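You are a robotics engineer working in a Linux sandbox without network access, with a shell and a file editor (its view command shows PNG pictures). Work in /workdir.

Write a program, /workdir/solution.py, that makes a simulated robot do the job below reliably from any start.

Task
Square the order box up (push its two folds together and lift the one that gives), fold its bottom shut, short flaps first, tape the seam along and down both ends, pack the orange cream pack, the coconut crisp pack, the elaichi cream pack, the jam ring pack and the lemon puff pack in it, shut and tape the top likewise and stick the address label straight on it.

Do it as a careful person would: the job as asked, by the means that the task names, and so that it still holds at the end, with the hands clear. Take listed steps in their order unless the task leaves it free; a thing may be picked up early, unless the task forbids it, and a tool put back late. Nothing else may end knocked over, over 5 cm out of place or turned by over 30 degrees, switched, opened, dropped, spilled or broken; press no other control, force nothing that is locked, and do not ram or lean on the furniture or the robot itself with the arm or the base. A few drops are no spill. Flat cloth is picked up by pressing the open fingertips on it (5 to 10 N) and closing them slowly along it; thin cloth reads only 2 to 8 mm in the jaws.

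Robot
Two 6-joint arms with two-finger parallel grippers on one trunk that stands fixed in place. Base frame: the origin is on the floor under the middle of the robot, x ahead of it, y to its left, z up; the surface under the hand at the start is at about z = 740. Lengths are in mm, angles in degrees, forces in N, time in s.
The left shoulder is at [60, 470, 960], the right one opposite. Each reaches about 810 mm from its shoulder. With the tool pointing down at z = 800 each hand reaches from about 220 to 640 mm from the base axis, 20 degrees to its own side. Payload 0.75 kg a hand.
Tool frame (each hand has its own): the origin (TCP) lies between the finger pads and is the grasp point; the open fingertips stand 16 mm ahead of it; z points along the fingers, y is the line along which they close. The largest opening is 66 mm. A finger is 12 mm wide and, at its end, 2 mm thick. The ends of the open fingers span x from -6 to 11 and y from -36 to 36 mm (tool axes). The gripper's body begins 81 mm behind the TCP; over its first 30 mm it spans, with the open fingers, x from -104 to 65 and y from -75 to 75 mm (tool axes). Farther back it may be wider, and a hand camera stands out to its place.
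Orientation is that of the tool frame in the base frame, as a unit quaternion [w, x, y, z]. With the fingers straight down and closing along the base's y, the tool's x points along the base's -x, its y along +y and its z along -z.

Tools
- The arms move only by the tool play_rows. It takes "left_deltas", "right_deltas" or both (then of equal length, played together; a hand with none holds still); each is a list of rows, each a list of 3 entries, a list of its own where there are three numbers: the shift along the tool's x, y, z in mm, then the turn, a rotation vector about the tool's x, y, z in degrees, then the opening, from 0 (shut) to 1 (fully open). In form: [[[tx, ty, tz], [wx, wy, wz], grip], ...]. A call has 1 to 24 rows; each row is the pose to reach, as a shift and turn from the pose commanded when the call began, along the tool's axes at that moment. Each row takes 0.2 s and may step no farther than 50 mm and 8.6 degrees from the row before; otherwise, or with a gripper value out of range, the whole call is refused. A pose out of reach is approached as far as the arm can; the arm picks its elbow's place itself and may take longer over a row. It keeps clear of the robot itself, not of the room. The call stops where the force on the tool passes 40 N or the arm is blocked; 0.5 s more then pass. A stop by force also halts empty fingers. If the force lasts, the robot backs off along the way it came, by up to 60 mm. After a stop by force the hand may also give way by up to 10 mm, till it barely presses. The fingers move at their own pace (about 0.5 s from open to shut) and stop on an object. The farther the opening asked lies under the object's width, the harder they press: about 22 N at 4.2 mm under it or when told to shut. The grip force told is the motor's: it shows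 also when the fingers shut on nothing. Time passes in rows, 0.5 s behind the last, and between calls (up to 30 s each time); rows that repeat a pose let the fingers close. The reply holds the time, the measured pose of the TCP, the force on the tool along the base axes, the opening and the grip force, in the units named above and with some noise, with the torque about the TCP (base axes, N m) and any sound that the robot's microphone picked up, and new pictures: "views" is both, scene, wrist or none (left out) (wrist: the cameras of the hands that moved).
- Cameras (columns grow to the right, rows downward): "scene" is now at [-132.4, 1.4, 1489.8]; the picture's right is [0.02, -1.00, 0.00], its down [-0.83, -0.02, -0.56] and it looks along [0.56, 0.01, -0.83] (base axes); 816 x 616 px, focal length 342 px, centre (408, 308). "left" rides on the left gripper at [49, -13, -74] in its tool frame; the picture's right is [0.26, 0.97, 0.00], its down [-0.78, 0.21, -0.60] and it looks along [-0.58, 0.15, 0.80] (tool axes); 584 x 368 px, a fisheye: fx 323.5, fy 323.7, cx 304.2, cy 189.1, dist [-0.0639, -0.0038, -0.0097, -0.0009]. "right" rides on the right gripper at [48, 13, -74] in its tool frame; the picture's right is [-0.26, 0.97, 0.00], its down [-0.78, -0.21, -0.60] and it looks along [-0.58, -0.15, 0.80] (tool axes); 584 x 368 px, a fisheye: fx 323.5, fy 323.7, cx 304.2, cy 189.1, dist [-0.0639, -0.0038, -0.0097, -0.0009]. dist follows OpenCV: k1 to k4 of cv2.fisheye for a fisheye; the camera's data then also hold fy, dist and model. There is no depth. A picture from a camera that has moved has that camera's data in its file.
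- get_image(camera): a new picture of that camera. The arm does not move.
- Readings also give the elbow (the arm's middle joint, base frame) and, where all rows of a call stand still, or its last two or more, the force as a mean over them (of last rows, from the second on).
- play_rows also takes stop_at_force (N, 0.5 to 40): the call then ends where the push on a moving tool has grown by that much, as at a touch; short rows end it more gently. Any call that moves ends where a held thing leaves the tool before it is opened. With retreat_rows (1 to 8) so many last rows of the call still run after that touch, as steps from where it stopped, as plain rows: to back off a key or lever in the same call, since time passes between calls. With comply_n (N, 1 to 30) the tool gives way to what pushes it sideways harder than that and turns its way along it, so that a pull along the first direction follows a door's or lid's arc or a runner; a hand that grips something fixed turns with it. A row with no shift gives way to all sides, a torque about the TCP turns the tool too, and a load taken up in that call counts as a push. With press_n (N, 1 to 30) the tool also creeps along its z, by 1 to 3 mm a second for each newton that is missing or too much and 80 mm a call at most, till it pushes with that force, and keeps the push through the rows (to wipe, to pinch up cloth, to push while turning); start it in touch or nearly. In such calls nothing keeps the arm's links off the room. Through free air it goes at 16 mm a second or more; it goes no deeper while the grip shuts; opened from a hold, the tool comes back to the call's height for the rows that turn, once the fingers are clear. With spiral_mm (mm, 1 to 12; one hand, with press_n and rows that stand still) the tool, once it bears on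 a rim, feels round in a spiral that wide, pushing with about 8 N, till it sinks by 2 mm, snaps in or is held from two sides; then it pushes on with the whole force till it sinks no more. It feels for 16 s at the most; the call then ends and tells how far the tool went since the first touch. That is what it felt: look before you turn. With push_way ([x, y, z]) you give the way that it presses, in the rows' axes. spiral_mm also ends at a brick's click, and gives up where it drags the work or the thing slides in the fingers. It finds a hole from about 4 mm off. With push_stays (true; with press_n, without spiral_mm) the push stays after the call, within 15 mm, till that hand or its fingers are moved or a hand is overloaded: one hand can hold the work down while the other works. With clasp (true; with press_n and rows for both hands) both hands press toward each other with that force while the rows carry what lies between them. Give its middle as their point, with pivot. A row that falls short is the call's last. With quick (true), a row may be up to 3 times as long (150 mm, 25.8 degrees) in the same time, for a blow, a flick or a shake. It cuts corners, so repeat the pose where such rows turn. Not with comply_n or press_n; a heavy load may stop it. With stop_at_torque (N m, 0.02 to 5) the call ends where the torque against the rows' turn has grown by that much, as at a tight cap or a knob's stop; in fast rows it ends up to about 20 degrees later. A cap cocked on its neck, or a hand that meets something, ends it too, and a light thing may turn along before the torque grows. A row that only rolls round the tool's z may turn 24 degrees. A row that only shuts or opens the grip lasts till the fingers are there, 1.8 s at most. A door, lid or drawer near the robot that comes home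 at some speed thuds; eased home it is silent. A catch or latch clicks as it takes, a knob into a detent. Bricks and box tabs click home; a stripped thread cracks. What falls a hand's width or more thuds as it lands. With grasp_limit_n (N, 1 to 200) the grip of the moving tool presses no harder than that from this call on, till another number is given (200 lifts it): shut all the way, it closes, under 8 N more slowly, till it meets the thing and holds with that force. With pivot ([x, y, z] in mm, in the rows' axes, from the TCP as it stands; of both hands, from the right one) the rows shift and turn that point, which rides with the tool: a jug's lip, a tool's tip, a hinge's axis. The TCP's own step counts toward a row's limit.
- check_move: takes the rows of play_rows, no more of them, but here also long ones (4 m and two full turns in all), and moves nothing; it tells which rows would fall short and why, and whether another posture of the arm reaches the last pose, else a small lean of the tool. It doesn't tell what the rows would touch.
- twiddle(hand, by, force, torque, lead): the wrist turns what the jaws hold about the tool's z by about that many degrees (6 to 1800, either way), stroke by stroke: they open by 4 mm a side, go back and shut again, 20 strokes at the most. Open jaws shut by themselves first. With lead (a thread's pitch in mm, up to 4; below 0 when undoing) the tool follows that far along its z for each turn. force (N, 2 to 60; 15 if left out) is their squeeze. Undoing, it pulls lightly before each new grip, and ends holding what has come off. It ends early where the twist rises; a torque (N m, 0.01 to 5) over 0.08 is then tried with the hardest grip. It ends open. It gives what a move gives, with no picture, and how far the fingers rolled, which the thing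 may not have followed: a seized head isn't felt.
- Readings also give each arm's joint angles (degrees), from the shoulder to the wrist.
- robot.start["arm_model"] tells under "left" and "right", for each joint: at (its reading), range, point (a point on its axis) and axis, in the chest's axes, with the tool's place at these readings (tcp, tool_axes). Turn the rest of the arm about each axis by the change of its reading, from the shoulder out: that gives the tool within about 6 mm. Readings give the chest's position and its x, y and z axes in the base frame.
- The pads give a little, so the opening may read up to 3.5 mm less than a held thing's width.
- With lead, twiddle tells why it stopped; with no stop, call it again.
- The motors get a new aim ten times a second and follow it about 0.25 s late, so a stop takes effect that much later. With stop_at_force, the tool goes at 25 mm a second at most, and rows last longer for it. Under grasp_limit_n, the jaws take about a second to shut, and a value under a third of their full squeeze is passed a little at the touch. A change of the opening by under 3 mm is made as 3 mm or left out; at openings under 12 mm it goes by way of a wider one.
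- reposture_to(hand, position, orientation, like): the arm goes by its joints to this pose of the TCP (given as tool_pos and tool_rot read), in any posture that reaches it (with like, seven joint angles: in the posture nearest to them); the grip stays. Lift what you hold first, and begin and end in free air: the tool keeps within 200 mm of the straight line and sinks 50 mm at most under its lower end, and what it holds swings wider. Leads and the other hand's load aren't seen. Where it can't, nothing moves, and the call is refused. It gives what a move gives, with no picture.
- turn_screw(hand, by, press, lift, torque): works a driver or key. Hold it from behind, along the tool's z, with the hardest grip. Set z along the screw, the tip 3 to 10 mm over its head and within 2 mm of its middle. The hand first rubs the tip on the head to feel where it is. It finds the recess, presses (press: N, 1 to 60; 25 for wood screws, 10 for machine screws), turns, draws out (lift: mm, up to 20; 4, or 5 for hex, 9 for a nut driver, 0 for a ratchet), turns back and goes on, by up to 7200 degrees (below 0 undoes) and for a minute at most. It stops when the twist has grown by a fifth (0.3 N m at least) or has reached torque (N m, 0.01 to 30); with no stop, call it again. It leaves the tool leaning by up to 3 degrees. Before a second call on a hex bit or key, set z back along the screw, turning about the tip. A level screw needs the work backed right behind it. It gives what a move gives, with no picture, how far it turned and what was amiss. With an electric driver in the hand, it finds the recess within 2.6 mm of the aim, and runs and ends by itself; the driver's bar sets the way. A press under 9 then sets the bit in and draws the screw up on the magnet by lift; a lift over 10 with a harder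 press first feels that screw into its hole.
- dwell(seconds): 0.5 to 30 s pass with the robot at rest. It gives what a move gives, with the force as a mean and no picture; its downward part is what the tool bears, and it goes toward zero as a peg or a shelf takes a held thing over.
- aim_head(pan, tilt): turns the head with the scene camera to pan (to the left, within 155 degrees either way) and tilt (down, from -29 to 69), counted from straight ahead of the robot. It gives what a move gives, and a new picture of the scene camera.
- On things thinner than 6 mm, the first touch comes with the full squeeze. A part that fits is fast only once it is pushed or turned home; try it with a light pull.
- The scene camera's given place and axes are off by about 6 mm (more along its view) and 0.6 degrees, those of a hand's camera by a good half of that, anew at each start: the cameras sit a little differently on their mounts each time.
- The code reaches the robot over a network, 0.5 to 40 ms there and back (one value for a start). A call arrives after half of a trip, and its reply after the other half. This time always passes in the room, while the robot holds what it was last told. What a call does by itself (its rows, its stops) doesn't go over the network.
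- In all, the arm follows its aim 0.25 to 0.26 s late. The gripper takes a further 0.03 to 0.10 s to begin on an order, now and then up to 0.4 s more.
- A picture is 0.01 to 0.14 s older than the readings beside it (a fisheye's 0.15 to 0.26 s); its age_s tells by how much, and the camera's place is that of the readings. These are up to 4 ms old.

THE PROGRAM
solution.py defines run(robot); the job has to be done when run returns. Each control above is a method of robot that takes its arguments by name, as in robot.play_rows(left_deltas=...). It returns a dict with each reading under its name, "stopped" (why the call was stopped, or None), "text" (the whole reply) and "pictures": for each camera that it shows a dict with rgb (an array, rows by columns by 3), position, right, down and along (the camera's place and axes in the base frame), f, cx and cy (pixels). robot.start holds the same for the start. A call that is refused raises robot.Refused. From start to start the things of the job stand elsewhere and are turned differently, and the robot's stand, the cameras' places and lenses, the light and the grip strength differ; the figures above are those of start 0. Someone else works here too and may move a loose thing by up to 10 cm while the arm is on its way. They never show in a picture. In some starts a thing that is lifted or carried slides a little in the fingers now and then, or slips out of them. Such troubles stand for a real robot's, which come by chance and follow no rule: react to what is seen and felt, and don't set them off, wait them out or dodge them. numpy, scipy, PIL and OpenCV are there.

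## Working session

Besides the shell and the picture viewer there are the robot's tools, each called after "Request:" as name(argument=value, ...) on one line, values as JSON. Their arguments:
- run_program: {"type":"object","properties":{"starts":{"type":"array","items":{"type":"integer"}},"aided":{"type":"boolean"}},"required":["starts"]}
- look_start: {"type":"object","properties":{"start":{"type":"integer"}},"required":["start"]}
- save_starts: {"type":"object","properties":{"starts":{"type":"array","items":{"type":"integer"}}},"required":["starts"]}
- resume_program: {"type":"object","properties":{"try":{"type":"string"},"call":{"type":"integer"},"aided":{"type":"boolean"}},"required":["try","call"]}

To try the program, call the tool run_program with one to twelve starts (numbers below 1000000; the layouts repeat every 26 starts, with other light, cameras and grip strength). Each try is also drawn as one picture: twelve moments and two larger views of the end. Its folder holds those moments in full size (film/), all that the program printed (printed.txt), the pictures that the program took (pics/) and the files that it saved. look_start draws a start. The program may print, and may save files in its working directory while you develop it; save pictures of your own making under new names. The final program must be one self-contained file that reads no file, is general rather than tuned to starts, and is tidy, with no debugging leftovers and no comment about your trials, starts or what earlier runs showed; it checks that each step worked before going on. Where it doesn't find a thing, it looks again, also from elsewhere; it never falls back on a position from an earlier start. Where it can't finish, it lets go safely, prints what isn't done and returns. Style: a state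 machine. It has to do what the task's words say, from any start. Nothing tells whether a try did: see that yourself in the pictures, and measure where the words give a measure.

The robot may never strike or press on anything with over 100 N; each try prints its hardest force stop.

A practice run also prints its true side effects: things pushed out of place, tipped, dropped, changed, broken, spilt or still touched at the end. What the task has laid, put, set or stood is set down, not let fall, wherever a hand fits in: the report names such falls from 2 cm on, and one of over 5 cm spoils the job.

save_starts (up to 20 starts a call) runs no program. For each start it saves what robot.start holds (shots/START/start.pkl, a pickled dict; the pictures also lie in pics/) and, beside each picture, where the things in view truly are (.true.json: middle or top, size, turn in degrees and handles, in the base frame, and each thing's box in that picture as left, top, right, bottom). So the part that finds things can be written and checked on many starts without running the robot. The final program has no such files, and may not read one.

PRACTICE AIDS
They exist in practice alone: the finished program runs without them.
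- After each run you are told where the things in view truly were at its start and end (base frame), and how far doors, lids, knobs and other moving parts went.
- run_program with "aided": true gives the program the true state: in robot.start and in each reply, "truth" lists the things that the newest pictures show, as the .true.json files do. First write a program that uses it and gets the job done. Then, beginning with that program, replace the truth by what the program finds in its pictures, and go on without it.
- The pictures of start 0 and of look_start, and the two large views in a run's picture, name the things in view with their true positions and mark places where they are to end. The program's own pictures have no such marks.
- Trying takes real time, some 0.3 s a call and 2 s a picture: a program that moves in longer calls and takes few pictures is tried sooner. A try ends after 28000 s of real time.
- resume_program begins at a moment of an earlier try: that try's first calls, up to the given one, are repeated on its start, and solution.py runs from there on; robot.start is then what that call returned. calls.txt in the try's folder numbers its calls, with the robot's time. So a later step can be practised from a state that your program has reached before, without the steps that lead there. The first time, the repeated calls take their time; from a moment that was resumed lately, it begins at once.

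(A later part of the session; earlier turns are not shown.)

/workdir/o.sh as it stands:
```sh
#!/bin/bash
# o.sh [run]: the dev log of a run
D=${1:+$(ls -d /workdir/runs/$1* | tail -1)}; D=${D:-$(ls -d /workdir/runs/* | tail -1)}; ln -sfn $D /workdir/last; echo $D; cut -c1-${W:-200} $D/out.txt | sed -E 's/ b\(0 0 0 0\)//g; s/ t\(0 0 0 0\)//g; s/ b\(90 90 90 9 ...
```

Request:
run_program(starts=[0,2,4,5,10,11,12,13,14,15,16,17], aided=true)

```text
start 0: the program ran to its end; ended at 1465 s after 976 calls; force stops 0; side effects: none; picture: runs/095_start0/film.png
truly, at the start (base frame, mm): order box middle [471.0, 92.0, 742.0], turned -98.0 degrees; orange cream pack middle [373.0, 400.0, 766.0], turned -94.0 degrees; order box inside top [425.0, 98.0, 833.0], turned -98.0 degrees; coconut crisp pack middle [437.0, 400.0, 766.0], turned -97.0 degrees; elaichi cream pack middle [500.0, 389.0, 766.0], turned -93.0 degrees; jam ring pack middle [565.0, 389.0, 766.0], turned -96.0 degrees; lemon puff pack middle [628.0, 378.0, 766.0], turned -94.0 degrees; address label middle [687.0, -190.0, 815.0], turned -90.0 degrees; order box back bottom flap middle [350.0, -74.0, 752.0], turned to 0.0 degrees (shut 90.0, open 0.0); order box back wall middle [448.0, -87.0, 752.0], turned to 178.0 degrees (shut 90.0, open 0.0); order box front bottom flap middle [373.0, 105.0, 742.0], turned to 0.0 degrees (shut 90.0, open 0.0); order box left bottom flap middle [383.0, 144.0, 749.0], turned to 0.0 degrees (shut 90.0, open 0.0); order box left wall middle [477.0, 131.0, 749.0], turned to 2.0 degrees (shut 90.0, open 0.0); order box back top flap middle [546.0, -100.0, 752.0], turned to 0.0 degrees (shut 90.0, open 0.0); order tray middle [501.0, 392.0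, 746.0], turned -95.0 degrees; order box front top flap middle [569.0, 79.0, 742.0], turned to 0.0 degrees (shut 90.0, open 0.0)
truly, at the end (base frame, mm): order box middle [505.0, 14.0, 795.0], turned -90.0 degrees; lemon puff pack middle [424.0, 29.0, 809.0], turned 1.0 degrees; address label middle [459.0, 11.0, 851.0], turned -1.0 degrees; order tray middle [501.0, 392.0, 746.0], turned -95.0 degrees
truly, parts that move: order box back bottom flap turns from 90 (shut) to 0 (open) degrees: 0 at the start, 0 to 90.3 on the way, 90 at the end; order box back wall turns from 90 (shut) to 0 (open) degrees: 178 at the start, 45 to 178 on the way, 88.5 at the end; order box front bottom flap turns from 90 (shut) to 0 (open) degrees: 0 at the start, 0 to 90.3 on the way, 90 at the end; order box left bottom flap turns from 90 (shut) to 0 (open) degrees: 0 at the start, -4.8 to 145.2 on the way, 89.7 at the end; order box left wall turns from 90 (shut) to 0 (open) degrees: 2 at the start, 2 to 135 on the way, 91.5 at the end; order box back top flap turns from 90 (shut) to 0 (open) degrees: 0 at the start, -2.6 to 90.3 on the way, 89.7 at the end; order box front top flap turns from 90 (shut) to 0 (open) degrees: 0 at the start, -0.7 to 90.3 on the way, 90.1 at the end; order box left top flap turns from 90 (shut) to 0 (open) degrees: 0 at the start, -5.4 to 144.7 on the way, 89.9 at the end
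pack: stopped in row 3 (left hand): the held thing left the tool
return_gun: stopped (right hand): the held thing left the tool
The box is packed, taped and labelled.

start 2: the program ran to its end; ended at 1539 s after 1026 calls; force stops 0; side effects: none; picture: runs/095_start2/film.png
truly, at the start (base frame, mm): order box middle [467.0, 104.0, 742.0], turned -82.0 degrees; orange cream pack middle [367.0, 371.0, 766.0], turned -84.0 degrees; order box inside top [420.0, 97.0, 833.0], turned -82.0 degrees; coconut crisp pack middle [431.0, 382.0, 766.0], turned -87.0 degrees; elaichi cream pack middle [495.0, 381.0, 766.0], turned -83.0 degrees; jam ring pack middle [558.0, 393.0, 766.0], turned -86.0 degrees; lemon puff pack middle [622.0, 392.0, 766.0], turned -84.0 degrees; address label middle [700.0, -188.0, 815.0], turned -91.0 degrees; order box back bottom flap middle [394.0, -88.0, 752.0], turned to 0.0 degrees (shut 90.0, open 0.0); order box front bottom flap middle [369.0, 90.0, 742.0], turned to 0.0 degrees (shut 90.0, open 0.0); order box left bottom flap middle [367.0, 130.0, 749.0], turned to 0.0 degrees (shut 90.0, open 0.0); order box back wall middle [492.0, -74.0, 752.0], turned to 178.0 degrees (shut 90.0, open 0.0); order box left wall middle [461.0, 143.0, 749.0], turned to 2.0 degrees (shut 90.0, open 0.0); order tray middle [495.0, 384.0, 746.0], turned -85.0 degrees; order box back top flap middle [590.0, -60.0, 752.0], turned to 0.0 degrees (shut 90.0, open 0.0); order box front top flap middle [564.0, 118.0, 742.0], turned to 0.0 degrees (shut 90.0, open 0.0)
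truly, at the end (base frame, mm): lemon puff pack middle [427.0, 38.0, 809.0], turned 1.0 degrees; address label middle [464.0, 25.0, 851.0], turned -1.0 degrees; red tape gun middle [455.0, -340.0, 769.0], turned -3.0 degrees; order tray middle [495.0, 384.0, 746.0], turned -85.0 degrees
truly, parts that move: order box back bottom flap turns from 90 (shut) to 0 (open) degrees: 0 at the start, 0 to 90.3 on the way, 90 at the end; order box front bottom flap turns from 90 (shut) to 0 (open) degrees: 0 at the start, 0 to 90.3 on the way, 90 at the end; order box left bottom flap turns from 90 (shut) to 0 (open) degrees: 0 at the start, -4.6 to 145 on the way, 89.7 at the end; order box back wall turns from 90 (shut) to 0 (open) degrees: 178 at the start, 45 to 178 on the way, 89.6 at the end; order box left wall turns from 90 (shut) to 0 (open) degrees: 2 at the start, 2 to 135 on the way, 90.4 at the end; order box back top flap turns from 90 (shut) to 0 (open) degrees: 0 at the start, -0.6 to 90.3 on the way, 89.3 at the end; order box front top flap turns from 90 (shut) to 0 (open) degrees: 0 at the start, -0.6 to 90.3 on the way, 90 at the end; order box left top flap turns from 90 (shut) to 0 (open) degrees: 0 at the start, -5 to 145 on the way, 89.7 at the end
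tape_seam: the right arm has no posture for [ 383. -130. 1074.]
The box is packed, taped and labelled.

start 4: the program ran to its end; ended at 1588 s after 1076 calls; force stops 0; side effects: none; picture: runs/095_start4/film.png
truly, at the start (base frame, mm): order box middle [454.0, 129.0, 742.0], turned -93.0 degrees; orange cream pack middle [364.0, 377.0, 766.0], turned -88.0 degrees; order box inside top [407.0, 131.0, 833.0], turned -93.0 degrees; coconut crisp pack middle [428.0, 385.0, 766.0], turned -91.0 degrees; elaichi cream pack middle [492.0, 381.0, 766.0], turned -87.0 degrees; jam ring pack middle [556.0, 388.0, 766.0], turned -90.0 degrees; lemon puff pack middle [620.0, 384.0, 766.0], turned -88.0 degrees; address label middle [687.0, -190.0, 815.0], turned -90.0 degrees; order box back bottom flap middle [346.0, -46.0, 752.0], turned to 0.0 degrees (shut 90.0, open 0.0); order box front bottom flap middle [355.0, 134.0, 742.0], turned to 0.0 degrees (shut 90.0, open 0.0); order box left bottom flap middle [361.0, 173.0, 749.0], turned to 0.0 degrees (shut 90.0, open 0.0); order box back wall middle [445.0, -51.0, 752.0], turned to 178.0 degrees (shut 90.0, open 0.0); order box left wall middle [456.0, 169.0, 749.0], turned to 2.0 degrees (shut 90.0, open 0.0); order tray middle [492.0, 384.0, 746.0], turned -89.0 degrees; order box back top flap middle [543.0, -56.0, 752.0], turned to 0.0 degrees (shut 90.0, open 0.0); order box front top flap middle [553.0, 124.0, 742.0], turned to 0.0 degrees (shut 90.0, open 0.0)
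truly, at the end (base frame, mm): lemon puff pack middle [422.0, 9.0, 809.0], turned -1.0 degrees; address label middle [465.0, 0.0, 851.0], turned -2.0 degrees; order tray middle [492.0, 384.0, 746.0], turned -89.0 degrees
truly, parts that move: order box back bottom flap turns from 90 (shut) to 0 (open) degrees: 0 at the start, -0.5 to 90.3 on the way, 90 at the end; order box front bottom flap turns from 90 (shut) to 0 (open) degrees: 0 at the start, -0.4 to 90.3 on the way, 90 at the end; order box left bottom flap turns from 90 (shut) to 0 (open) degrees: 0 at the start, -5.8 to 145 on the way, 89.7 at the end; order box back wall turns from 90 (shut) to 0 (open) degrees: 178 at the start, 45.3 to 178 on the way, 88.7 at the end; order box left wall turns from 90 (shut) to 0 (open) degrees: 2 at the start, 2 to 134.7 on the way, 91.3 at the end; order box back top flap turns from 90 (shut) to 0 (open) degrees: 0 at the start, -2.4 to 90.3 on the way, 89.7 at the end; order box front top flap turns from 90 (shut) to 0 (open) degrees: 0 at the start, -0.4 to 90.3 on the way, 90 at the end; order box left top flap turns from 90 (shut) to 0 (open) degrees: 0 at the start, -6.2 to 144.8 on the way, 89.8 at the end
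check_tape: stopped (right hand): the held thing left the tool
tape_seam: the tape gun has slid down in the jaws
tape_seam: stopped (right hand): the held thing left the tool
The box is packed, taped and labelled.

start 5: the program ran to its end; ended at 1059 s after 737 calls; force stops 0; side effects: order pack4 was dropped, not set down; jam ring pack was let fall 19 cm into its place; picture: runs/095_start5/film.png
truly, at the start (base frame, mm): order box middle [420.0, 103.0, 742.0], turned -90.0 degrees; orange cream pack middle [312.0, 358.0, 766.0], turned -85.0 degrees; order box inside top [373.0, 103.0, 833.0], turned -90.0 degrees; coconut crisp pack middle [375.0, 368.0, 766.0], turned -88.0 degrees; elaichi cream pack middle [439.0, 366.0, 766.0], turned -84.0 degrees; jam ring pack middle [503.0, 376.0, 766.0], turned -87.0 degrees; lemon puff pack middle [567.0, 375.0, 766.0], turned -85.0 degrees; address label middle [637.0, -190.0, 815.0], turned -90.0 degrees; order box back bottom flap middle [322.0, -78.0, 752.0], turned to 0.0 degrees (shut 90.0, open 0.0); order box back wall middle [421.0, -77.0, 752.0], turned to 178.0 degrees (shut 90.0, open 0.0); order box front bottom flap middle [321.0, 102.0, 742.0], turned to 0.0 degrees (shut 90.0, open 0.0); order box left bottom flap middle [325.0, 142.0, 749.0], turned to 0.0 degrees (shut 90.0, open 0.0); order box left wall middle [420.0, 143.0, 749.0], turned to 2.0 degrees (shut 90.0, open 0.0); order box back top flap middle [520.0, -76.0, 752.0], turned to 0.0 degrees (shut 90.0, open 0.0); order box front top flap middle [519.0, 104.0, 742.0], turned to 0.0 degrees (shut 90.0, open 0.0); order tray middle [439.0, 369.0, 746.0], turned -86.0 degrees
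truly, at the end (base frame, mm): order box middle [472.0, 39.0, 795.0], turned -88.0 degrees; orange cream pack middle [397.0, -65.0, 769.0], turned 2.0 degrees; order box inside top [381.0, 35.0, 748.0], turned -88.0 degrees; coconut crisp pack middle [399.0, -11.0, 769.0], turned 8.0 degrees; elaichi cream pack middle [400.0, 53.0, 766.0], turned -7.0 degrees; jam ring pack middle [315.0, 69.0, 782.0], turned 92.0 degrees; lemon puff pack middle [567.0, 375.0, 766.0], turned -85.0 degrees; address label middle [637.0, -190.0, 815.0], turned -90.0 degrees; order box left top flap middle [375.0, 170.0, 890.0], turned to 0.0 degrees (shut 90.0, open 0.0); order tray middle [439.0, 369.0, 746.0], turned -86.0 degrees
truly, parts that move: order box back bottom flap turns from 90 (shut) to 0 (open) degrees: 0 at the start, 0 to 90.3 on the way, 90 at the end; order box back wall turns from 90 (shut) to 0 (open) degrees: 178 at the start, 45 to 178 on the way, 88 at the end; order box front bottom flap turns from 90 (shut) to 0 (open) degrees: 0 at the start, 0 to 90.3 on the way, 90 at the end; order box left bottom flap turns from 90 (shut) to 0 (open) degrees: 0 at the start, -4.8 to 144.9 on the way, 89.8 at the end; order box left wall turns from 90 (shut) to 0 (open) degrees: 2 at the start, 2 to 135 on the way, 92 at the end; order box back top flap turns from 90 (shut) to 0 (open) degrees: 0 at the start, -2.4 to 1.5 on the way, 1.3 at the end; order box front top flap turns from 90 (shut) to 0 (open) degrees: 0 at the start, -0.3 to 0.9 on the way, 0.2 at the end; order box left top flap turns from 90 (shut) to 0 (open) degrees: 0 at the start, 0 to 0 on the way, 0 at the end
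pack: stopped (left hand): the held thing left the tool
pack: the jam ring pack is not to be seen from above
pack: the jam ring pack is not to be seen from above
pack: the jam ring pack is not to be seen from above
pack: the jam ring pack is not to be seen from above
pack: the jam ring pack is not to be seen from above
pack: the jam ring pack is not to be seen from above
pack: the jam ring pack is not to be seen from above
Not done: pack the jam ring pack, pack the lemon puff pack, shut and tape its top, stick the label on straight, put the tape gun back

start 10: the program ran to its end; ended at 1493 s after 970 calls; force stops 0; side effects: none; picture: runs/095_start10/film.png
truly, at the start (base frame, mm): order box middle [467.0, 78.0, 742.0], turned -91.0 degrees; orange cream pack middle [357.0, 372.0, 766.0], turned -88.0 degrees; order box inside top [420.0, 79.0, 833.0], turned -91.0 degrees; coconut crisp pack middle [421.0, 379.0, 766.0], turned -91.0 degrees; elaichi cream pack middle [485.0, 374.0, 766.0], turned -87.0 degrees; jam ring pack middle [549.0, 380.0, 766.0], turned -90.0 degrees; lemon puff pack middle [613.0, 375.0, 766.0], turned -88.0 degrees; address label middle [687.0, -190.0, 815.0], turned -90.0 degrees; order box front bottom flap middle [368.0, 80.0, 742.0], turned to 0.0 degrees (shut 90.0, open 0.0); order box back bottom flap middle [365.0, -100.0, 752.0], turned to 0.0 degrees (shut 90.0, open 0.0); order box left bottom flap middle [373.0, 120.0, 749.0], turned to 0.0 degrees (shut 90.0, open 0.0); order box back wall middle [464.0, -102.0, 752.0], turned to 178.0 degrees (shut 90.0, open 0.0); order box left wall middle [468.0, 118.0, 749.0], turned to 2.0 degrees (shut 90.0, open 0.0); order box front top flap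 middle [566.0, 76.0, 742.0], turned to 0.0 degrees (shut 90.0, open 0.0); order box back top flap middle [562.0, -104.0, 752.0], turned to 0.0 degrees (shut 90.0, open 0.0); order box left top flap middle [563.0, 116.0, 749.0], turned to 0.0 degrees (shut 90.0, open 0.0)
truly, at the end (base frame, mm): order box middle [505.0, 3.0, 795.0], turned -93.0 degrees; jam ring pack middle [421.0, -42.0, 813.0], turned -2.0 degrees; lemon puff pack middle [425.0, 22.0, 809.0], turned -2.0 degrees; address label middle [460.0, 7.0, 851.0], turned -4.0 degrees; order tray middle [485.0, 377.0, 746.0], turned -90.0 degrees
truly, parts that move: order box front bottom flap turns from 90 (shut) to 0 (open) degrees: 0 at the start, 0 to 90.3 on the way, 90 at the end; order box back bottom flap turns from 90 (shut) to 0 (open) degrees: 0 at the start, 0 to 90.3 on the way, 90 at the end; order box left bottom flap turns from 90 (shut) to 0 (open) degrees: 0 at the start, -4.8 to 145.2 on the way, 89.7 at the end; order box back wall turns from 90 (shut) to 0 (open) degrees: 178 at the start, 45 to 178 on the way, 88.8 at the end; order box left wall turns from 90 (shut) to 0 (open) degrees: 2 at the start, 2 to 135 on the way, 91.2 at the end; order box front top flap turns from 90 (shut) to 0 (open) degrees: 0 at the start, -0.6 to 90.3 on the way, 90.1 at the end; order box back top flap turns from 90 (shut) to 0 (open) degrees: 0 at the start, -1.7 to 90.3 on the way, 89.7 at the end; order box left top flap turns from 90 (shut) to 0 (open) degrees: 0 at the start, -5.2 to 144.8 on the way, 89.9 at the end
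pack: the lemon puff pack has been moved
The box is packed, taped and labelled.

start 11: the program ran to its end; ended at 1434 s after 952 calls; force stops 0; side effects: none; picture: runs/095_start11/film.png
truly, at the start (base frame, mm): order box middle [409.0, 113.0, 742.0], turned -100.0 degrees; orange cream pack middle [309.0, 359.0, 766.0], turned -85.0 degrees; order box inside top [363.0, 121.0, 833.0], turned -100.0 degrees; coconut crisp pack middle [372.0, 369.0, 766.0], turned -88.0 degrees; elaichi cream pack middle [437.0, 367.0, 766.0], turned -84.0 degrees; jam ring pack middle [500.0, 377.0, 766.0], turned -87.0 degrees; lemon puff pack middle [564.0, 375.0, 766.0], turned -85.0 degrees; address label middle [637.0, -190.0, 815.0], turned -90.0 degrees; order box back bottom flap middle [280.0, -46.0, 752.0], turned to 0.0 degrees (shut 90.0, open 0.0); order box back wall middle [377.0, -64.0, 752.0], turned to 178.0 degrees (shut 90.0, open 0.0); order box front bottom flap middle [312.0, 131.0, 742.0], turned to 0.0 degrees (shut 90.0, open 0.0); order box left bottom flap middle [323.0, 169.0, 749.0], turned to 0.0 degrees (shut 90.0, open 0.0); order box left wall middle [416.0, 153.0, 749.0], turned to 2.0 degrees (shut 90.0, open 0.0); order box back top flap middle [474.0, -82.0, 752.0], turned to 0.0 degrees (shut 90.0, open 0.0); order box front top flap middle [506.0, 95.0, 742.0], turned to 0.0 degrees (shut 90.0, open 0.0); order box left top flap middle [509.0, 136.0, 749.0], turned to 0.0 degrees (shut 90.0, open 0.0)
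truly, at the end (base frame, mm): order box middle [514.0, 15.0, 795.0], turned -92.0 degrees; lemon puff pack middle [431.0, 33.0, 809.0], turned -2.0 degrees; address label middle [468.0, 18.0, 850.0], turned -2.0 degrees; order tray middle [436.0, 371.0, 746.0], turned -87.0 degrees; red tape gun middle [411.0, -313.0, 769.0], turned -12.0 degrees
truly, parts that move: order box back bottom flap turns from 90 (shut) to 0 (open) degrees: 0 at the start, 0 to 90.3 on the way, 90 at the end; order box back wall turns from 90 (shut) to 0 (open) degrees: 178 at the start, 45 to 178 on the way, 88.2 at the end; order box front bottom flap turns from 90 (shut) to 0 (open) degrees: 0 at the start, 0 to 90.3 on the way, 90 at the end; order box left bottom flap turns from 90 (shut) to 0 (open) degrees: 0 at the start, -4.5 to 145.5 on the way, 89.7 at the end; order box left wall turns from 90 (shut) to 0 (open) degrees: 2 at the start, 2 to 135 on the way, 91.8 at the end; order box back top flap turns from 90 (shut) to 0 (open) degrees: 0 at the start, -1 to 90.3 on the way, 89.7 at the end; order box front top flap turns from 90 (shut) to 0 (open) degrees: 0 at the start, -0.3 to 90.3 on the way, 90 at the end; order box left top flap turns from 90 (shut) to 0 (open) degrees: 0 at the start, -4.9 to 145.1 on the way, 89.8 at the end
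pack: the elaichi cream pack has been moved
The box is packed, taped and labelled.

start 12: the program ran to its end; ended at 1456 s after 950 calls; force stops 0; side effects: none; picture: runs/095_start12/film.png
truly, at the start (base frame, mm): order box middle [468.0, 142.0, 742.0], turned -97.0 degrees; orange cream pack middle [358.0, 393.0, 766.0], turned -87.0 degrees; order box inside top [421.0, 148.0, 833.0], turned -97.0 degrees; coconut crisp pack middle [422.0, 400.0, 766.0], turned -90.0 degrees; elaichi cream pack middle [486.0, 396.0, 766.0], turned -86.0 degrees; jam ring pack middle [550.0, 404.0, 766.0], turned -89.0 degrees; lemon puff pack middle [614.0, 400.0, 766.0], turned -87.0 degrees; address label middle [687.0, -190.0, 815.0], turned -90.0 degrees; order box back bottom flap middle [348.0, -24.0, 752.0], turned to 0.0 degrees (shut 90.0, open 0.0); order box back wall middle [446.0, -36.0, 752.0], turned to 178.0 degrees (shut 90.0, open 0.0); order box front bottom flap middle [370.0, 155.0, 742.0], turned to 0.0 degrees (shut 90.0, open 0.0); order box left bottom flap middle [379.0, 194.0, 749.0], turned to 0.0 degrees (shut 90.0, open 0.0); order box back top flap middle [544.0, -49.0, 752.0], turned to 0.0 degrees (shut 90.0, open 0.0); order box left wall middle [473.0, 182.0, 749.0], turned to 2.0 degrees (shut 90.0, open 0.0); order box front top flap middle [566.0, 130.0, 742.0], turned to 0.0 degrees (shut 90.0, open 0.0); order box left top flap middle [567.0, 170.0, 749.0], turned to 0.0 degrees (shut 90.0, open 0.0)
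truly, at the end (base frame, mm): order box middle [519.0, 3.0, 795.0], turned -92.0 degrees; lemon puff pack middle [435.0, 19.0, 809.0], turned -1.0 degrees; address label middle [471.0, 6.0, 850.0], turned -3.0 degrees; order tray middle [486.0, 399.0, 746.0], turned -88.0 degrees
truly, parts that move: order box back bottom flap turns from 90 (shut) to 0 (open) degrees: 0 at the start, 0 to 90.3 on the way, 90 at the end; order box back wall turns from 90 (shut) to 0 (open) degrees: 178 at the start, 45 to 178 on the way, 88.7 at the end; order box front bottom flap turns from 90 (shut) to 0 (open) degrees: 0 at the start, 0 to 90.3 on the way, 90 at the end; order box left bottom flap turns from 90 (shut) to 0 (open) degrees: 0 at the start, -5.1 to 145.2 on the way, 89.7 at the end; order box back top flap turns from 90 (shut) to 0 (open) degrees: 0 at the start, -1.2 to 90.3 on the way, 89.7 at the end; order box left wall turns from 90 (shut) to 0 (open) degrees: 2 at the start, 2 to 135 on the way, 91.3 at the end; order box front top flap turns from 90 (shut) to 0 (open) degrees: 0 at the start, -1 to 90.3 on the way, 90.1 at the end; order box left top flap turns from 90 (shut) to 0 (open) degrees: 0 at the start, -5.4 to 144.9 on the way, 89.9 at the end
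The box is packed, taped and labelled.

start 13: the program ran to its end; ended at 1475 s after 961 calls; force stops 0; side effects: none; picture: runs/095_start13/film.png
truly, at the start (base frame, mm): order box middle [470.0, 173.0, 742.0], turned -92.0 degrees; orange cream pack middle [363.0, 413.0, 766.0], turned -91.0 degrees; order box inside top [423.0, 175.0, 833.0], turned -92.0 degrees; coconut crisp pack middle [427.0, 417.0, 766.0], turned -94.0 degrees; elaichi cream pack middle [491.0, 409.0, 766.0], turned -90.0 degrees; jam ring pack middle [555.0, 413.0, 766.0], turned -93.0 degrees; lemon puff pack middle [619.0, 405.0, 766.0], turned -91.0 degrees; address label middle [692.0, -138.0, 815.0], turned -92.0 degrees; order box back bottom flap middle [364.0, -3.0, 752.0], turned to 0.0 degrees (shut 90.0, open 0.0); order box back wall middle [463.0, -7.0, 752.0], turned to 178.0 degrees (shut 90.0, open 0.0); order box front bottom flap middle [371.0, 177.0, 742.0], turned to 0.0 degrees (shut 90.0, open 0.0); order box back top flap middle [562.0, -10.0, 752.0], turned to 0.0 degrees (shut 90.0, open 0.0); order tray middle [491.0, 412.0, 746.0], turned -92.0 degrees; order box left bottom flap middle [376.0, 217.0, 749.0], turned to 0.0 degrees (shut 90.0, open 0.0); order box left wall middle [471.0, 213.0, 749.0], turned to 2.0 degrees (shut 90.0, open 0.0); order box front top flap middle [569.0, 169.0, 742.0], turned to 0.0 degrees (shut 90.0, open 0.0)
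truly, at the end (base frame, mm): order box middle [523.0, 37.0, 795.0], turned -93.0 degrees; lemon puff pack middle [438.0, 60.0, 809.0], turned 0.0 degrees; address label middle [475.0, 39.0, 850.0], turned -3.0 degrees; order tray middle [491.0, 412.0, 746.0], turned -92.0 degrees
truly, parts that move: order box back bottom flap turns from 90 (shut) to 0 (open) degrees: 0 at the start, 0 to 90.3 on the way, 90 at the end; order box back wall turns from 90 (shut) to 0 (open) degrees: 178 at the start, 45 to 178 on the way, 88.6 at the end; order box front bottom flap turns from 90 (shut) to 0 (open) degrees: 0 at the start, 0 to 90.3 on the way, 90 at the end; order box back top flap turns from 90 (shut) to 0 (open) degrees: 0 at the start, -1.7 to 90.3 on the way, 89.7 at the end; order box left bottom flap turns from 90 (shut) to 0 (open) degrees: 0 at the start, -5 to 144.8 on the way, 89.7 at the end; order box left wall turns from 90 (shut) to 0 (open) degrees: 2 at the start, 2 to 135 on the way, 91.4 at the end; order box front top flap turns from 90 (shut) to 0 (open) degrees: 0 at the start, -0.8 to 90.3 on the way, 90.1 at the end; order box left top flap turns from 90 (shut) to 0 (open) degrees: 0 at the start, -5.6 to 144.7 on the way, 89.8 at the end
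pack: the coconut crisp pack has been moved
The box is packed, taped and labelled.

start 14: the program ran to its end; ended at 1432 s after 932 calls; force stops 0; side effects: none; picture: runs/095_start14/film.png
truly, at the start (base frame, mm): order box middle [472.0, 136.0, 742.0], turned -92.0 degrees; orange cream pack middle [378.0, 391.0, 766.0], turned -92.0 degrees; order box inside top [425.0, 137.0, 833.0], turned -92.0 degrees; coconut crisp pack middle [442.0, 394.0, 766.0], turned -95.0 degrees; elaichi cream pack middle [506.0, 385.0, 766.0], turned -91.0 degrees; jam ring pack middle [570.0, 388.0, 766.0], turned -94.0 degrees; lemon puff pack middle [633.0, 379.0, 766.0], turned -92.0 degrees; address label middle [687.0, -190.0, 815.0], turned -90.0 degrees; order box back bottom flap middle [367.0, -41.0, 752.0], turned to 0.0 degrees (shut 90.0, open 0.0); order box back wall middle [466.0, -44.0, 752.0], turned to 178.0 degrees (shut 90.0, open 0.0); order box front bottom flap middle [373.0, 139.0, 742.0], turned to 0.0 degrees (shut 90.0, open 0.0); order box left bottom flap middle [379.0, 179.0, 749.0], turned to 0.0 degrees (shut 90.0, open 0.0); order box back top flap middle [565.0, -47.0, 752.0], turned to 0.0 degrees (shut 90.0, open 0.0); order box left wall middle [473.0, 176.0, 749.0], turned to 2.0 degrees (shut 90.0, open 0.0); order tray middle [506.0, 388.0, 746.0], turned -93.0 degrees; order box front top flap middle [571.0, 132.0, 742.0], turned to 0.0 degrees (shut 90.0, open 0.0)
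truly, at the end (base frame, mm): order box middle [511.0, -6.0, 795.0], turned -95.0 degrees; lemon puff pack middle [425.0, 15.0, 809.0], turned -3.0 degrees; address label middle [463.0, -1.0, 850.0], turned -5.0 degrees
truly, parts that move: order box back bottom flap turns from 90 (shut) to 0 (open) degrees: 0 at the start, 0 to 90.3 on the way, 90 at the end; order box back wall turns from 90 (shut) to 0 (open) degrees: 178 at the start, 45 to 178 on the way, 88.9 at the end; order box front bottom flap turns from 90 (shut) to 0 (open) degrees: 0 at the start, 0 to 90.3 on the way, 90 at the end; order box left bottom flap turns from 90 (shut) to 0 (open) degrees: 0 at the start, -3.7 to 145 on the way, 89.7 at the end; order box back top flap turns from 90 (shut) to 0 (open) degrees: 0 at the start, -0.9 to 90.3 on the way, 89.7 at the end; order box left wall turns from 90 (shut) to 0 (open) degrees: 2 at the start, 2 to 135 on the way, 91.1 at the end; order box front top flap turns from 90 (shut) to 0 (open) degrees: 0 at the start, -0.6 to 90.3 on the way, 90.1 at the end; order box left top flap turns from 90 (shut) to 0 (open) degrees: 0 at the start, -4.5 to 145.1 on the way, 89.9 at the end
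The box is packed, taped and labelled.

start 15: the program ran to its end; ended at 1512 s after 1002 calls; force stops 0; side effects: none; picture: runs/095_start15/film.png
truly, at the start (base frame, mm): order box middle [418.0, 120.0, 742.0], turned -90.0 degrees; orange cream pack middle [325.0, 362.0, 766.0], turned -89.0 degrees; order box inside top [371.0, 120.0, 833.0], turned -90.0 degrees; coconut crisp pack middle [389.0, 368.0, 766.0], turned -92.0 degrees; elaichi cream pack middle [453.0, 362.0, 766.0], turned -88.0 degrees; jam ring pack middle [517.0, 368.0, 766.0], turned -91.0 degrees; lemon puff pack middle [581.0, 362.0, 766.0], turned -89.0 degrees; address label middle [637.0, -190.0, 815.0], turned -90.0 degrees; order box back bottom flap middle [320.0, -60.0, 752.0], turned to 0.0 degrees (shut 90.0, open 0.0); order box front bottom flap middle [320.0, 120.0, 742.0], turned to 0.0 degrees (shut 90.0, open 0.0); order box left bottom flap middle [324.0, 160.0, 749.0], turned to 0.0 degrees (shut 90.0, open 0.0); order box back wall middle [418.0, -60.0, 752.0], turned to 178.0 degrees (shut 90.0, open 0.0); order box left wall middle [418.0, 160.0, 749.0], turned to 2.0 degrees (shut 90.0, open 0.0); order box back top flap middle [517.0, -60.0, 752.0], turned to 0.0 degrees (shut 90.0, open 0.0); order box front top flap middle [517.0, 120.0, 742.0], turned to 0.0 degrees (shut 90.0, open 0.0); order box left top flap middle [513.0, 160.0, 749.0], turned to 0.0 degrees (shut 90.0, open 0.0)
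truly, at the end (base frame, mm): order box middle [499.0, 28.0, 795.0], turned -88.0 degrees; lemon puff pack middle [413.0, 38.0, 809.0], turned 5.0 degrees; address label middle [452.0, 28.0, 851.0], turned 2.0 degrees; red tape gun middle [432.0, -315.0, 769.0], turned 0.0 degrees; order tray middle [453.0, 366.0, 746.0], turned -90.0 degrees
truly, parts that move: order box back bottom flap turns from 90 (shut) to 0 (open) degrees: 0 at the start, -0.1 to 90.3 on the way, 90 at the end; order box front bottom flap turns from 90 (shut) to 0 (open) degrees: 0 at the start, -0.3 to 90.3 on the way, 90 at the end; order box left bottom flap turns from 90 (shut) to 0 (open) degrees: 0 at the start, -4.7 to 145 on the way, 89.7 at the end; order box back wall turns from 90 (shut) to 0 (open) degrees: 178 at the start, 45 to 178 on the way, 89.6 at the end; order box left wall turns from 90 (shut) to 0 (open) degrees: 2 at the start, 2 to 135 on the way, 90.4 at the end; order box back top flap turns from 90 (shut) to 0 (open) degrees: 0 at the start, -1.3 to 90.3 on the way, 89.6 at the end; order box front top flap turns from 90 (shut) to 0 (open) degrees: 0 at the start, -0.4 to 90.2 on the way, 90.1 at the end; order box left top flap turns from 90 (shut) to 0 (open) degrees: 0 at the start, -6.1 to 145 on the way, 89.9 at the end
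pack: stopped in row 3 (left hand): the held thing left the tool
check_tape: stopped (right hand): the held thing left the tool
The box is packed, taped and labelled.

start 16: the program ran to its end; ended at 1404 s after 924 calls; force stops 0; side effects: none; picture: runs/095_start16/film.png
truly, at the start (base frame, mm): order box middle [468.0, 170.0, 742.0], turned -90.0 degrees; orange cream pack middle [371.0, 405.0, 766.0], turned -88.0 degrees; order box inside top [421.0, 170.0, 833.0], turned -90.0 degrees; coconut crisp pack middle [434.0, 413.0, 766.0], turned -91.0 degrees; elaichi cream pack middle [498.0, 408.0, 766.0], turned -87.0 degrees; jam ring pack middle [562.0, 416.0, 766.0], turned -90.0 degrees; lemon puff pack middle [626.0, 412.0, 766.0], turned -88.0 degrees; address label middle [687.0, -140.0, 815.0], turned -90.0 degrees; order box back bottom flap middle [370.0, -10.0, 752.0], turned to 0.0 degrees (shut 90.0, open 0.0); order box front bottom flap middle [370.0, 170.0, 742.0], turned to 0.0 degrees (shut 90.0, open 0.0); order box back wall middle [468.0, -10.0, 752.0], turned to 178.0 degrees (shut 90.0, open 0.0); order box left bottom flap middle [374.0, 210.0, 749.0], turned to 0.0 degrees (shut 90.0, open 0.0); order box left wall middle [468.0, 210.0, 749.0], turned to 2.0 degrees (shut 90.0, open 0.0); order tray middle [498.0, 411.0, 746.0], turned -89.0 degrees; order box back top flap middle [567.0, -10.0, 752.0], turned to 0.0 degrees (shut 90.0, open 0.0); red tape gun middle [470.0, -203.0, 769.0], turned -5.0 degrees
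truly, at the end (base frame, mm): order box middle [507.0, 17.0, 795.0], turned -90.0 degrees; lemon puff pack middle [425.0, 33.0, 809.0], turned 1.0 degrees; address label middle [461.0, 19.0, 851.0], turned -1.0 degrees; order tray middle [498.0, 411.0, 746.0], turned -89.0 degrees
truly, parts that move: order box back bottom flap turns from 90 (shut) to 0 (open) degrees: 0 at the start, 0 to 90.3 on the way, 90 at the end; order box front bottom flap turns from 90 (shut) to 0 (open) degrees: 0 at the start, 0 to 90.3 on the way, 90 at the end; order box back wall turns from 90 (shut) to 0 (open) degrees: 178 at the start, 45 to 178 on the way, 88.7 at the end; order box left bottom flap turns from 90 (shut) to 0 (open) degrees: 0 at the start, -4.8 to 145.2 on the way, 89.7 at the end; order box left wall turns from 90 (shut) to 0 (open) degrees: 2 at the start, 2 to 135 on the way, 91.3 at the end; order box back top flap turns from 90 (shut) to 0 (open) degrees: 0 at the start, -0.8 to 90.3 on the way, 89.7 at the end; order box right bottom flap turns from 90 (shut) to 0 (open) degrees: -0 at the start, -1.9 to 145.2 on the way, 89.7 at the end; order box left top flap turns from 90 (shut) to 0 (open) degrees: 0 at the start, -5 to 144.9 on the way, 89.8 at the end
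The box is packed, taped and labelled.

start 17: the program ran to its end; ended at 1485 s after 955 calls; force stops 0; side effects: none; picture: runs/095_start17/film.png
truly, at the start (base frame, mm): order box middle [476.0, 76.0, 742.0], turned -89.0 degrees; orange cream pack middle [351.0, 402.0, 766.0], turned -90.0 degrees; order box inside top [429.0, 76.0, 833.0], turned -89.0 degrees; coconut crisp pack middle [415.0, 408.0, 766.0], turned -93.0 degrees; elaichi cream pack middle [479.0, 401.0, 766.0], turned -89.0 degrees; jam ring pack middle [543.0, 406.0, 766.0], turned -92.0 degrees; lemon puff pack middle [607.0, 399.0, 766.0], turned -90.0 degrees; address label middle [684.0, -192.0, 815.0], turned -87.0 degrees; order box front bottom flap middle [377.0, 75.0, 742.0], turned to 0.0 degrees (shut 90.0, open 0.0); order box left bottom flap middle [381.0, 115.0, 749.0], turned to 0.0 degrees (shut 90.0, open 0.0); order box back bottom flap middle [380.0, -105.0, 752.0], turned to 0.0 degrees (shut 90.0, open 0.0); order box left wall middle [476.0, 116.0, 749.0], turned to 2.0 degrees (shut 90.0, open 0.0); order box back wall middle [478.0, -104.0, 752.0], turned to 178.0 degrees (shut 90.0, open 0.0); order box front top flap middle [575.0, 77.0, 742.0], turned to 0.0 degrees (shut 90.0, open 0.0); order box left top flap middle [571.0, 117.0, 749.0], turned to 0.0 degrees (shut 90.0, open 0.0); order box back top flap middle [577.0, -103.0, 752.0], turned to 0.0 degrees (shut 90.0, open 0.0)
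truly, at the end (base frame, mm): order box middle [513.0, 15.0, 795.0], turned -93.0 degrees; lemon puff pack middle [430.0, 33.0, 809.0], turned -2.0 degrees; address label middle [465.0, 14.0, 851.0], turned -3.0 degrees; order tray middle [479.0, 404.0, 746.0], turned -91.0 degrees; red tape gun middle [466.0, -347.0, 769.0], turned -8.0 degrees
truly, parts that move: order box front bottom flap turns from 90 (shut) to 0 (open) degrees: 0 at the start, 0 to 90.3 on the way, 90 at the end; order box left bottom flap turns from 90 (shut) to 0 (open) degrees: 0 at the start, -5.4 to 144.9 on the way, 89.7 at the end; order box back bottom flap turns from 90 (shut) to 0 (open) degrees: 0 at the start, 0 to 90.3 on the way, 90 at the end; order box left wall turns from 90 (shut) to 0 (open) degrees: 2 at the start, 2 to 135 on the way, 91.4 at the end; order box back wall turns from 90 (shut) to 0 (open) degrees: 178 at the start, 45 to 178 on the way, 88.6 at the end; order box front top flap turns from 90 (shut) to 0 (open) degrees: 0 at the start, -0.3 to 90.3 on the way, 90 at the end; order box left top flap turns from 90 (shut) to 0 (open) degrees: 0 at the start, -5.6 to 144.5 on the way, 89.8 at the end; order box back top flap turns from 90 (shut) to 0 (open) degrees: 0 at the start, -1.8 to 90.3 on the way, 89.7 at the end
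tape_seam: stopped (right hand): the held thing left the tool
The box is packed, taped and labelled.
```

```bash
cd /workdir; cp -r src src_095; W=220 N=60 ./o.sh 095_start5 | tail -45; ls runs/095_start5 runs/095_start5/film
```

```text
  !! 587 pack: the jam ring pack is not to be seen from above
== 593 pack try2 t=913 real=1009 [379.4 37.2 yaw91.6 r0 s90 B]
    595 see_box [383.2 40.5 yaw91.9 r0 s90 B] c0.16 T[379.4 37.2 yaw91.6 r0 s90 B]
      602 fit red (322 68 789) 90 share 0.45 off (8 -9 0)
    602 see_pack jam ring pack (322 68 789) 90.0 T(315 69 782) yaw92.0 tilt44
      610 fit red (318 66 789) 95 share 0.36 off (2 -3 0)
  !! at pack:2163/take_pack:2186/see_pack_closely:1487
  !! 610 pack: the jam ring pack is not to be seen from above
== 616 pack try3 t=936 real=1031 [379.4 37.2 yaw91.6 r0 s90 B]
    618 see_box [383.2 40.5 yaw92.0 r0 s90 B] c0.16 T[379.4 37.2 yaw91.6 r0 s90 B]
      625 fit red (318 69 789) 93 share 0.43 off (9 -1 0)
    625 see_pack jam ring pack (318 69 789) 93.0 T(315 69 782) yaw92.0 tilt44
      633 fit red (319 67 789) 96 share 0.33 off (-1 -5 0)
  !! at pack:2163/take_pack:2186/see_pack_closely:1487
  !! 633 pack: the jam ring pack is not to be seen from above
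== 639 pack try4 t=960 real=1051 [379.4 37.2 yaw91.6 r0 s90 B]
    641 see_box [383.2 40.5 yaw92.1 r0 s90 B] c0.16 T[379.4 37.2 yaw91.6 r0 s90 B]
      648 fit red (323 69 789) 89 share 0.44 off (8 -7 0)
    648 see_pack jam ring pack (323 69 789) 88.8 T(315 69 782) yaw92.0 tilt44
      656 fit red (319 67 789) 94 share 0.35 off (2 -6 0)
  !! at pack:2163/take_pack:2186/see_pack_closely:1487
  !! 656 pack: the jam ring pack is not to be seen from above
== 662 pack try5 t=983 real=1073 [379.4 37.2 yaw91.6 r0 s90 B]
    664 see_box [383.2 40.5 yaw92.0 r0 s90 B] c0.16 T[379.4 37.2 yaw91.6 r0 s90 B]
      671 fit red (323 69 789) 88 share 0.42 off (9 -7 0)
    671 see_pack jam ring pack (323 69 789) 88.0 T(315 69 782) yaw92.0 tilt44
      679 fit red (319 66 789) 95 share 0.35 off (1 -6 0)
  !! at pack:2163/take_pack:2186/see_pack_closely:1487
  !! 679 pack: the jam ring pack is not to be seen from above
== 685 pack try6 t=1006 real=1093 [379.4 37.2 yaw91.6 r0 s90 B]
    687 see_box [383.2 40.5 yaw92.0 r0 s90 B] c0.16 T[379.4 37.2 yaw91.6 r0 s90 B]
      694 fit red (321 68 789) 90 share 0.43 off (7 -5 0)
    694 see_pack jam ring pack (321 68 789) 89.5 T(315 69 782) yaw92.0 tilt44
      702 fit red (318 67 789) 95 share 0.35 off (0 -4 0)
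  !! at pack:2163/take_pack:2186/see_pack_closely:1487
  !! 702 pack: the jam ring pack is not to be seen from above
== 708 pack try7 t=1030 real=1116 [379.4 37.2 yaw91.6 r0 s90 B]
    710 see_box [383.2 40.5 yaw92.0 r0 s90 B] c0.16 T[379.4 37.2 yaw91.6 r0 s90 B]
      717 fit red (324 69 789) 88 share 0.41 off (9 -7 0)
    717 see_pack jam ring pack (324 69 789) 88.0 T(315 69 782) yaw92.0 tilt44
      725 fit red (318 66 789) 94 share 0.35 off (1 -4 0)
  !! at pack:2163/take_pack:2186/see_pack_closely:1487
  !! 725 pack: the jam ring pack is not to be seen from above
  !! 737 Not done: pack the jam ring pack, pack the lemon puff pack, shut and tape its top, stick the label on straight, put the tape gun back
END 737 t=1059 real=1135
runs/095_start5:
calls.log
calls.txt
film
film.png
log.pkl
out.txt
p
pics
printed.txt
snap
solution.py

runs/095_start5/film:
00_0s.png
01_93s.png
02_288s.png
03_462s.png
04_666s.png
05_746s.png
06_807s.png
07_871s.png
08_941s.png
09_984s.png
10_1012s.png
11_1059s.png
```

View /workdir/runs/095_start12/film.png

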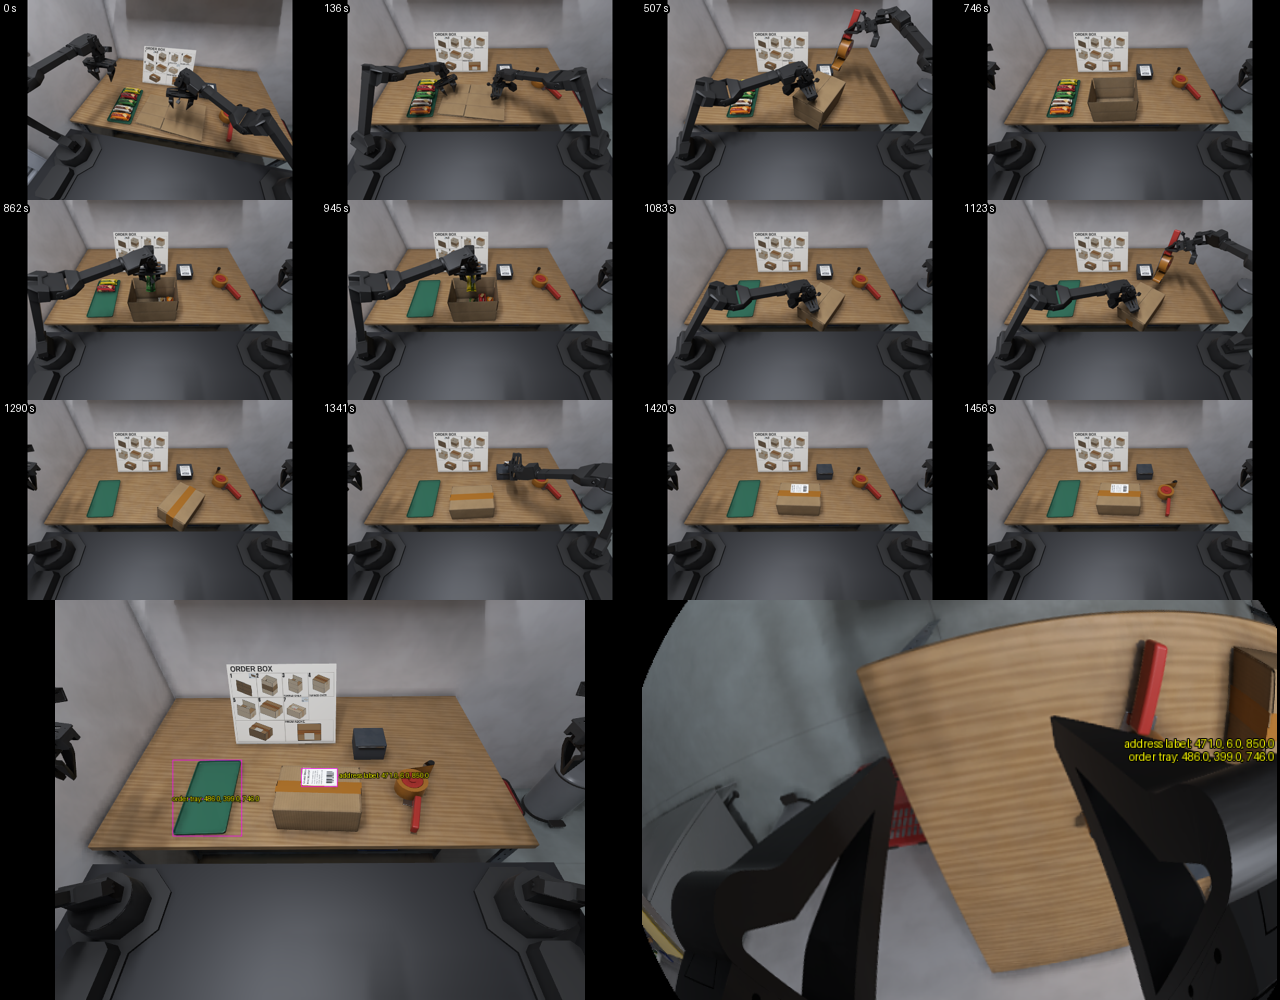

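```bash
cd /workdir; for s in 0 15 5; do echo "--- $s"; grep -n -B6 -A16 "pack: stopped" runs/095_start$s/out.txt | cut -c1-170 | sed -E 's/ b\(90 90 90 90\)/ B/g; s/ t\(0 0 0 0\)//g'; done
```

```text
--- 0
68-== 473 pack try0 t=759 real=858 [380.7 34.6 yaw91.1 r0 s92 B t(0 0 1 0)]
69-    475 see_box [383.2 38.8 yaw91.1 r0 s90 B] c0.16 T[380.7 34.6 yaw91.1 r0 s92 B t(0 0 1 0)]
70-    478 see_pack coconut crisp pack (442 402 764) 83.2 T(437 400 766) yaw-97.0 tilt0
71-      486 fit white (434 398 764) 84 share 0.47 off (2 1 0)
72-      489 fit white (435 397 764) 83 share 0.28 off (0 -1 0)
73-  !! at pack:2163/take_pack:2200/go:402/move:383/_play:397
74:  !! 494 pack: stopped in row 3 (left hand): the held thing left the tool
75-== 499 pack try1 t=789 real=879 [380.0 36.6 yaw90.5 r0 s90 B]
76-    501 see_box [383.2 39.0 yaw90.9 r0 s90 B] c0.19 T[380.0 36.6 yaw90.5 r0 s90 B]
77-    504 see_pack coconut crisp pack (437 403 764) 84.2 T(432 401 766) yaw-97.0 tilt0
78-      512 fit white (438 400 764) 78 share 0.38 off (1 2 0)
79-      512 fit white (430 400 764) 83 share 0.60 off (2 0 0)
80-    512 closely coconut crisp pack (430 401 764) 83 T(432 401 766) yaw-97.0 tilt0
81-      517 fit white (430 398 764) 83 share 0.47 off (4 -1 0)
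82-      520 fit white (430 400 764) 84 share 0.19 off (2 0 0)
83-    526 see_box [383.2 39.0 yaw90.9 r0 s90 B] c0.19 T[380.8 34.5 yaw91.1 r0 s92 B t(0 0 1 0)]
84-== 537 pack try0 t=836 real=935 [380.7 34.4 yaw91.1 r0 s92 B t(0 0 1 0)]
85-    539 see_box [383.2 39.0 yaw91.2 r0 s90 B] c0.16 T[380.7 34.4 yaw91.1 r0 s92 B t(0 0 1 0)]
86-    542 see_pack elaichi cream pack (502 392 764) 88.8 T(500 389 766) yaw-93.0 tilt0
87-      549 fit green (498 389 764) 88 share 0.60 off (4 0 0)
88-      552 fit green (499 387 764) 86 share 0.31 off (-2 -1 0)
89-    558 see_box [383.4 39.0 yaw91.0 r0 s90 B] c0.18 T[380.8 34.2 yaw91.1 r0 s92 B t(0 0 1 0)]
90-== 569 pack try0 t=878 real=980 [380.7 34.4 yaw91.1 r0 s92 B t(0 0 1 0)]
--- 15
61-== 443 pack try0 t=722 real=822 [380.3 42.0 yaw90.7 r0 s90 B]
62-    445 see_box [385.0 39.1 yaw90.9 r0 s90 B] c0.18 T[380.3 42.0 yaw90.7 r0 s90 B]
63-    448 see_pack orange cream pack (332 359 764) 90.5 T(325 363 766) yaw-89.0 tilt0
64-      453 fit orange (331 360 764) 90 share 0.65 off (5 0 0)
65-      456 fit orange (332 356 764) 89 share 0.41 off (-4 -1 0)
66-  !! at pack:2163/take_pack:2200/go:402/move:383/_play:397
67:  !! 461 pack: stopped in row 3 (left hand): the held thing left the tool
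68-== 466 pack try1 t=751 real=841 [380.3 42.0 yaw90.7 r0 s90 B]
69-    468 see_box [385.0 39.3 yaw90.9 r0 s90 B] c0.17 T[380.3 42.0 yaw90.7 r0 s90 B]
70-    471 see_pack orange cream pack (332 360 764) 89.5 T(325 363 766) yaw-90.0 tilt0
71-      479 fit orange (332 359 764) 90 share 0.51 off (0 2 0)
72-      479 fit orange (330 360 764) 90 share 0.51 off (1 1 0)
73-    479 closely orange cream pack (330 360 764) 90 T(325 363 766) yaw-90.0 tilt0
74-      484 fit orange (331 359 764) 89 share 0.63 off (3 2 0)
75-      487 fit orange (332 361 764) 88 share 0.40 off (2 -1 0)
76-    493 see_box [385.0 39.6 yaw90.9 r0 s90 B] c0.17 T[381.0 40.1 yaw91.2 r0 s92 B t(0 0 1 0)]
77-== 504 pack try0 t=796 real=888 [381.0 40.2 yaw91.3 r0 s92 B t(0 0 1 0)]
78-    506 see_box [385.0 39.3 yaw90.9 r0 s90 B] c0.16 T[381.0 40.2 yaw91.3 r0 s92 B t(0 0 1 0)]
79-    509 see_pack coconut crisp pack (397 375 764) 91.5 T(388 380 766) yaw-89.0 tilt0
80-      516 fit white (394 373 764) 90 share 0.45 off (2 -1 0)
81-      519 fit white (394 378 764) 91 share 0.17 off (4 0 0)
82-    525 see_box [384.7 39.3 yaw90.9 r0 s90 B] c0.17 T[381.0 40.1 yaw91.2 r0 s92 B t(0 0 1 0)]
83-== 536 pack try0 t=838 real=929 [381.0 40.2 yaw91.3 r0 s92 B t(0 0 1 0)]
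--- 5
80-    538 see_box [386.6 40.0 yaw91.5 r0 s90 B] c0.16 T[383.8 35.1 yaw91.6 r0 s92 B t(0 0 1 0)]
81-    541 see_pack jam ring pack (508 380 764) 94.0 T(503 377 766) yaw-87.0 tilt0
82-      548 fit red (505 377 764) 92 share 0.64 off (1 2 0)
83-      551 fit red (504 380 764) 94 share 0.37 off (3 1 0)
84-    557 see_box [386.0 39.9 yaw91.4 r0 s90 B] c0.16 T[383.7 35.0 yaw91.6 r0 s92 B t(0 0 1 0)]
85-  !! at pack:2168/approach:1504/reach:694/travel:661/swing:357
86:  !! 563 pack: stopped (left hand): the held thing left the tool
87-== 569 pack try1 t=888 real=981 [379.4 37.2 yaw91.6 r0 s90 B]
88-    571 see_box [383.2 40.6 yaw92.0 r0 s90 B] c0.16 T[379.4 37.2 yaw91.6 r0 s90 B]
89-      579 fit red (323 69 789) 86 share 0.41 off (8 -7 0)
90-    579 see_pack jam ring pack (323 69 789) 85.8 T(315 69 782) yaw92.0 tilt44
91-      587 fit red (319 66 789) 96 share 0.36 off (-1 -6 0)
92-  !! at pack:2163/take_pack:2186/see_pack_closely:1487
93-  !! 587 pack: the jam ring pack is not to be seen from above
94-== 593 pack try2 t=913 real=1009 [379.4 37.2 yaw91.6 r0 s90 B]
95-    595 see_box [383.2 40.5 yaw91.9 r0 s90 B] c0.16 T[379.4 37.2 yaw91.6 r0 s90 B]
96-      602 fit red (322 68 789) 90 share 0.45 off (8 -9 0)
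97-    602 see_pack jam ring pack (322 68 789) 90.0 T(315 69 782) yaw92.0 tilt44
98-      610 fit red (318 66 789) 95 share 0.36 off (2 -3 0)
99-  !! at pack:2163/take_pack:2186/see_pack_closely:1487
100-  !! 610 pack: the jam ring pack is not to be seen from above
101-== 616 pack try3 t=936 real=1031 [379.4 37.2 yaw91.6 r0 s90 B]
102-    618 see_box [383.2 40.5 yaw92.0 r0 s90 B] c0.16 T[379.4 37.2 yaw91.6 r0 s90 B]
```

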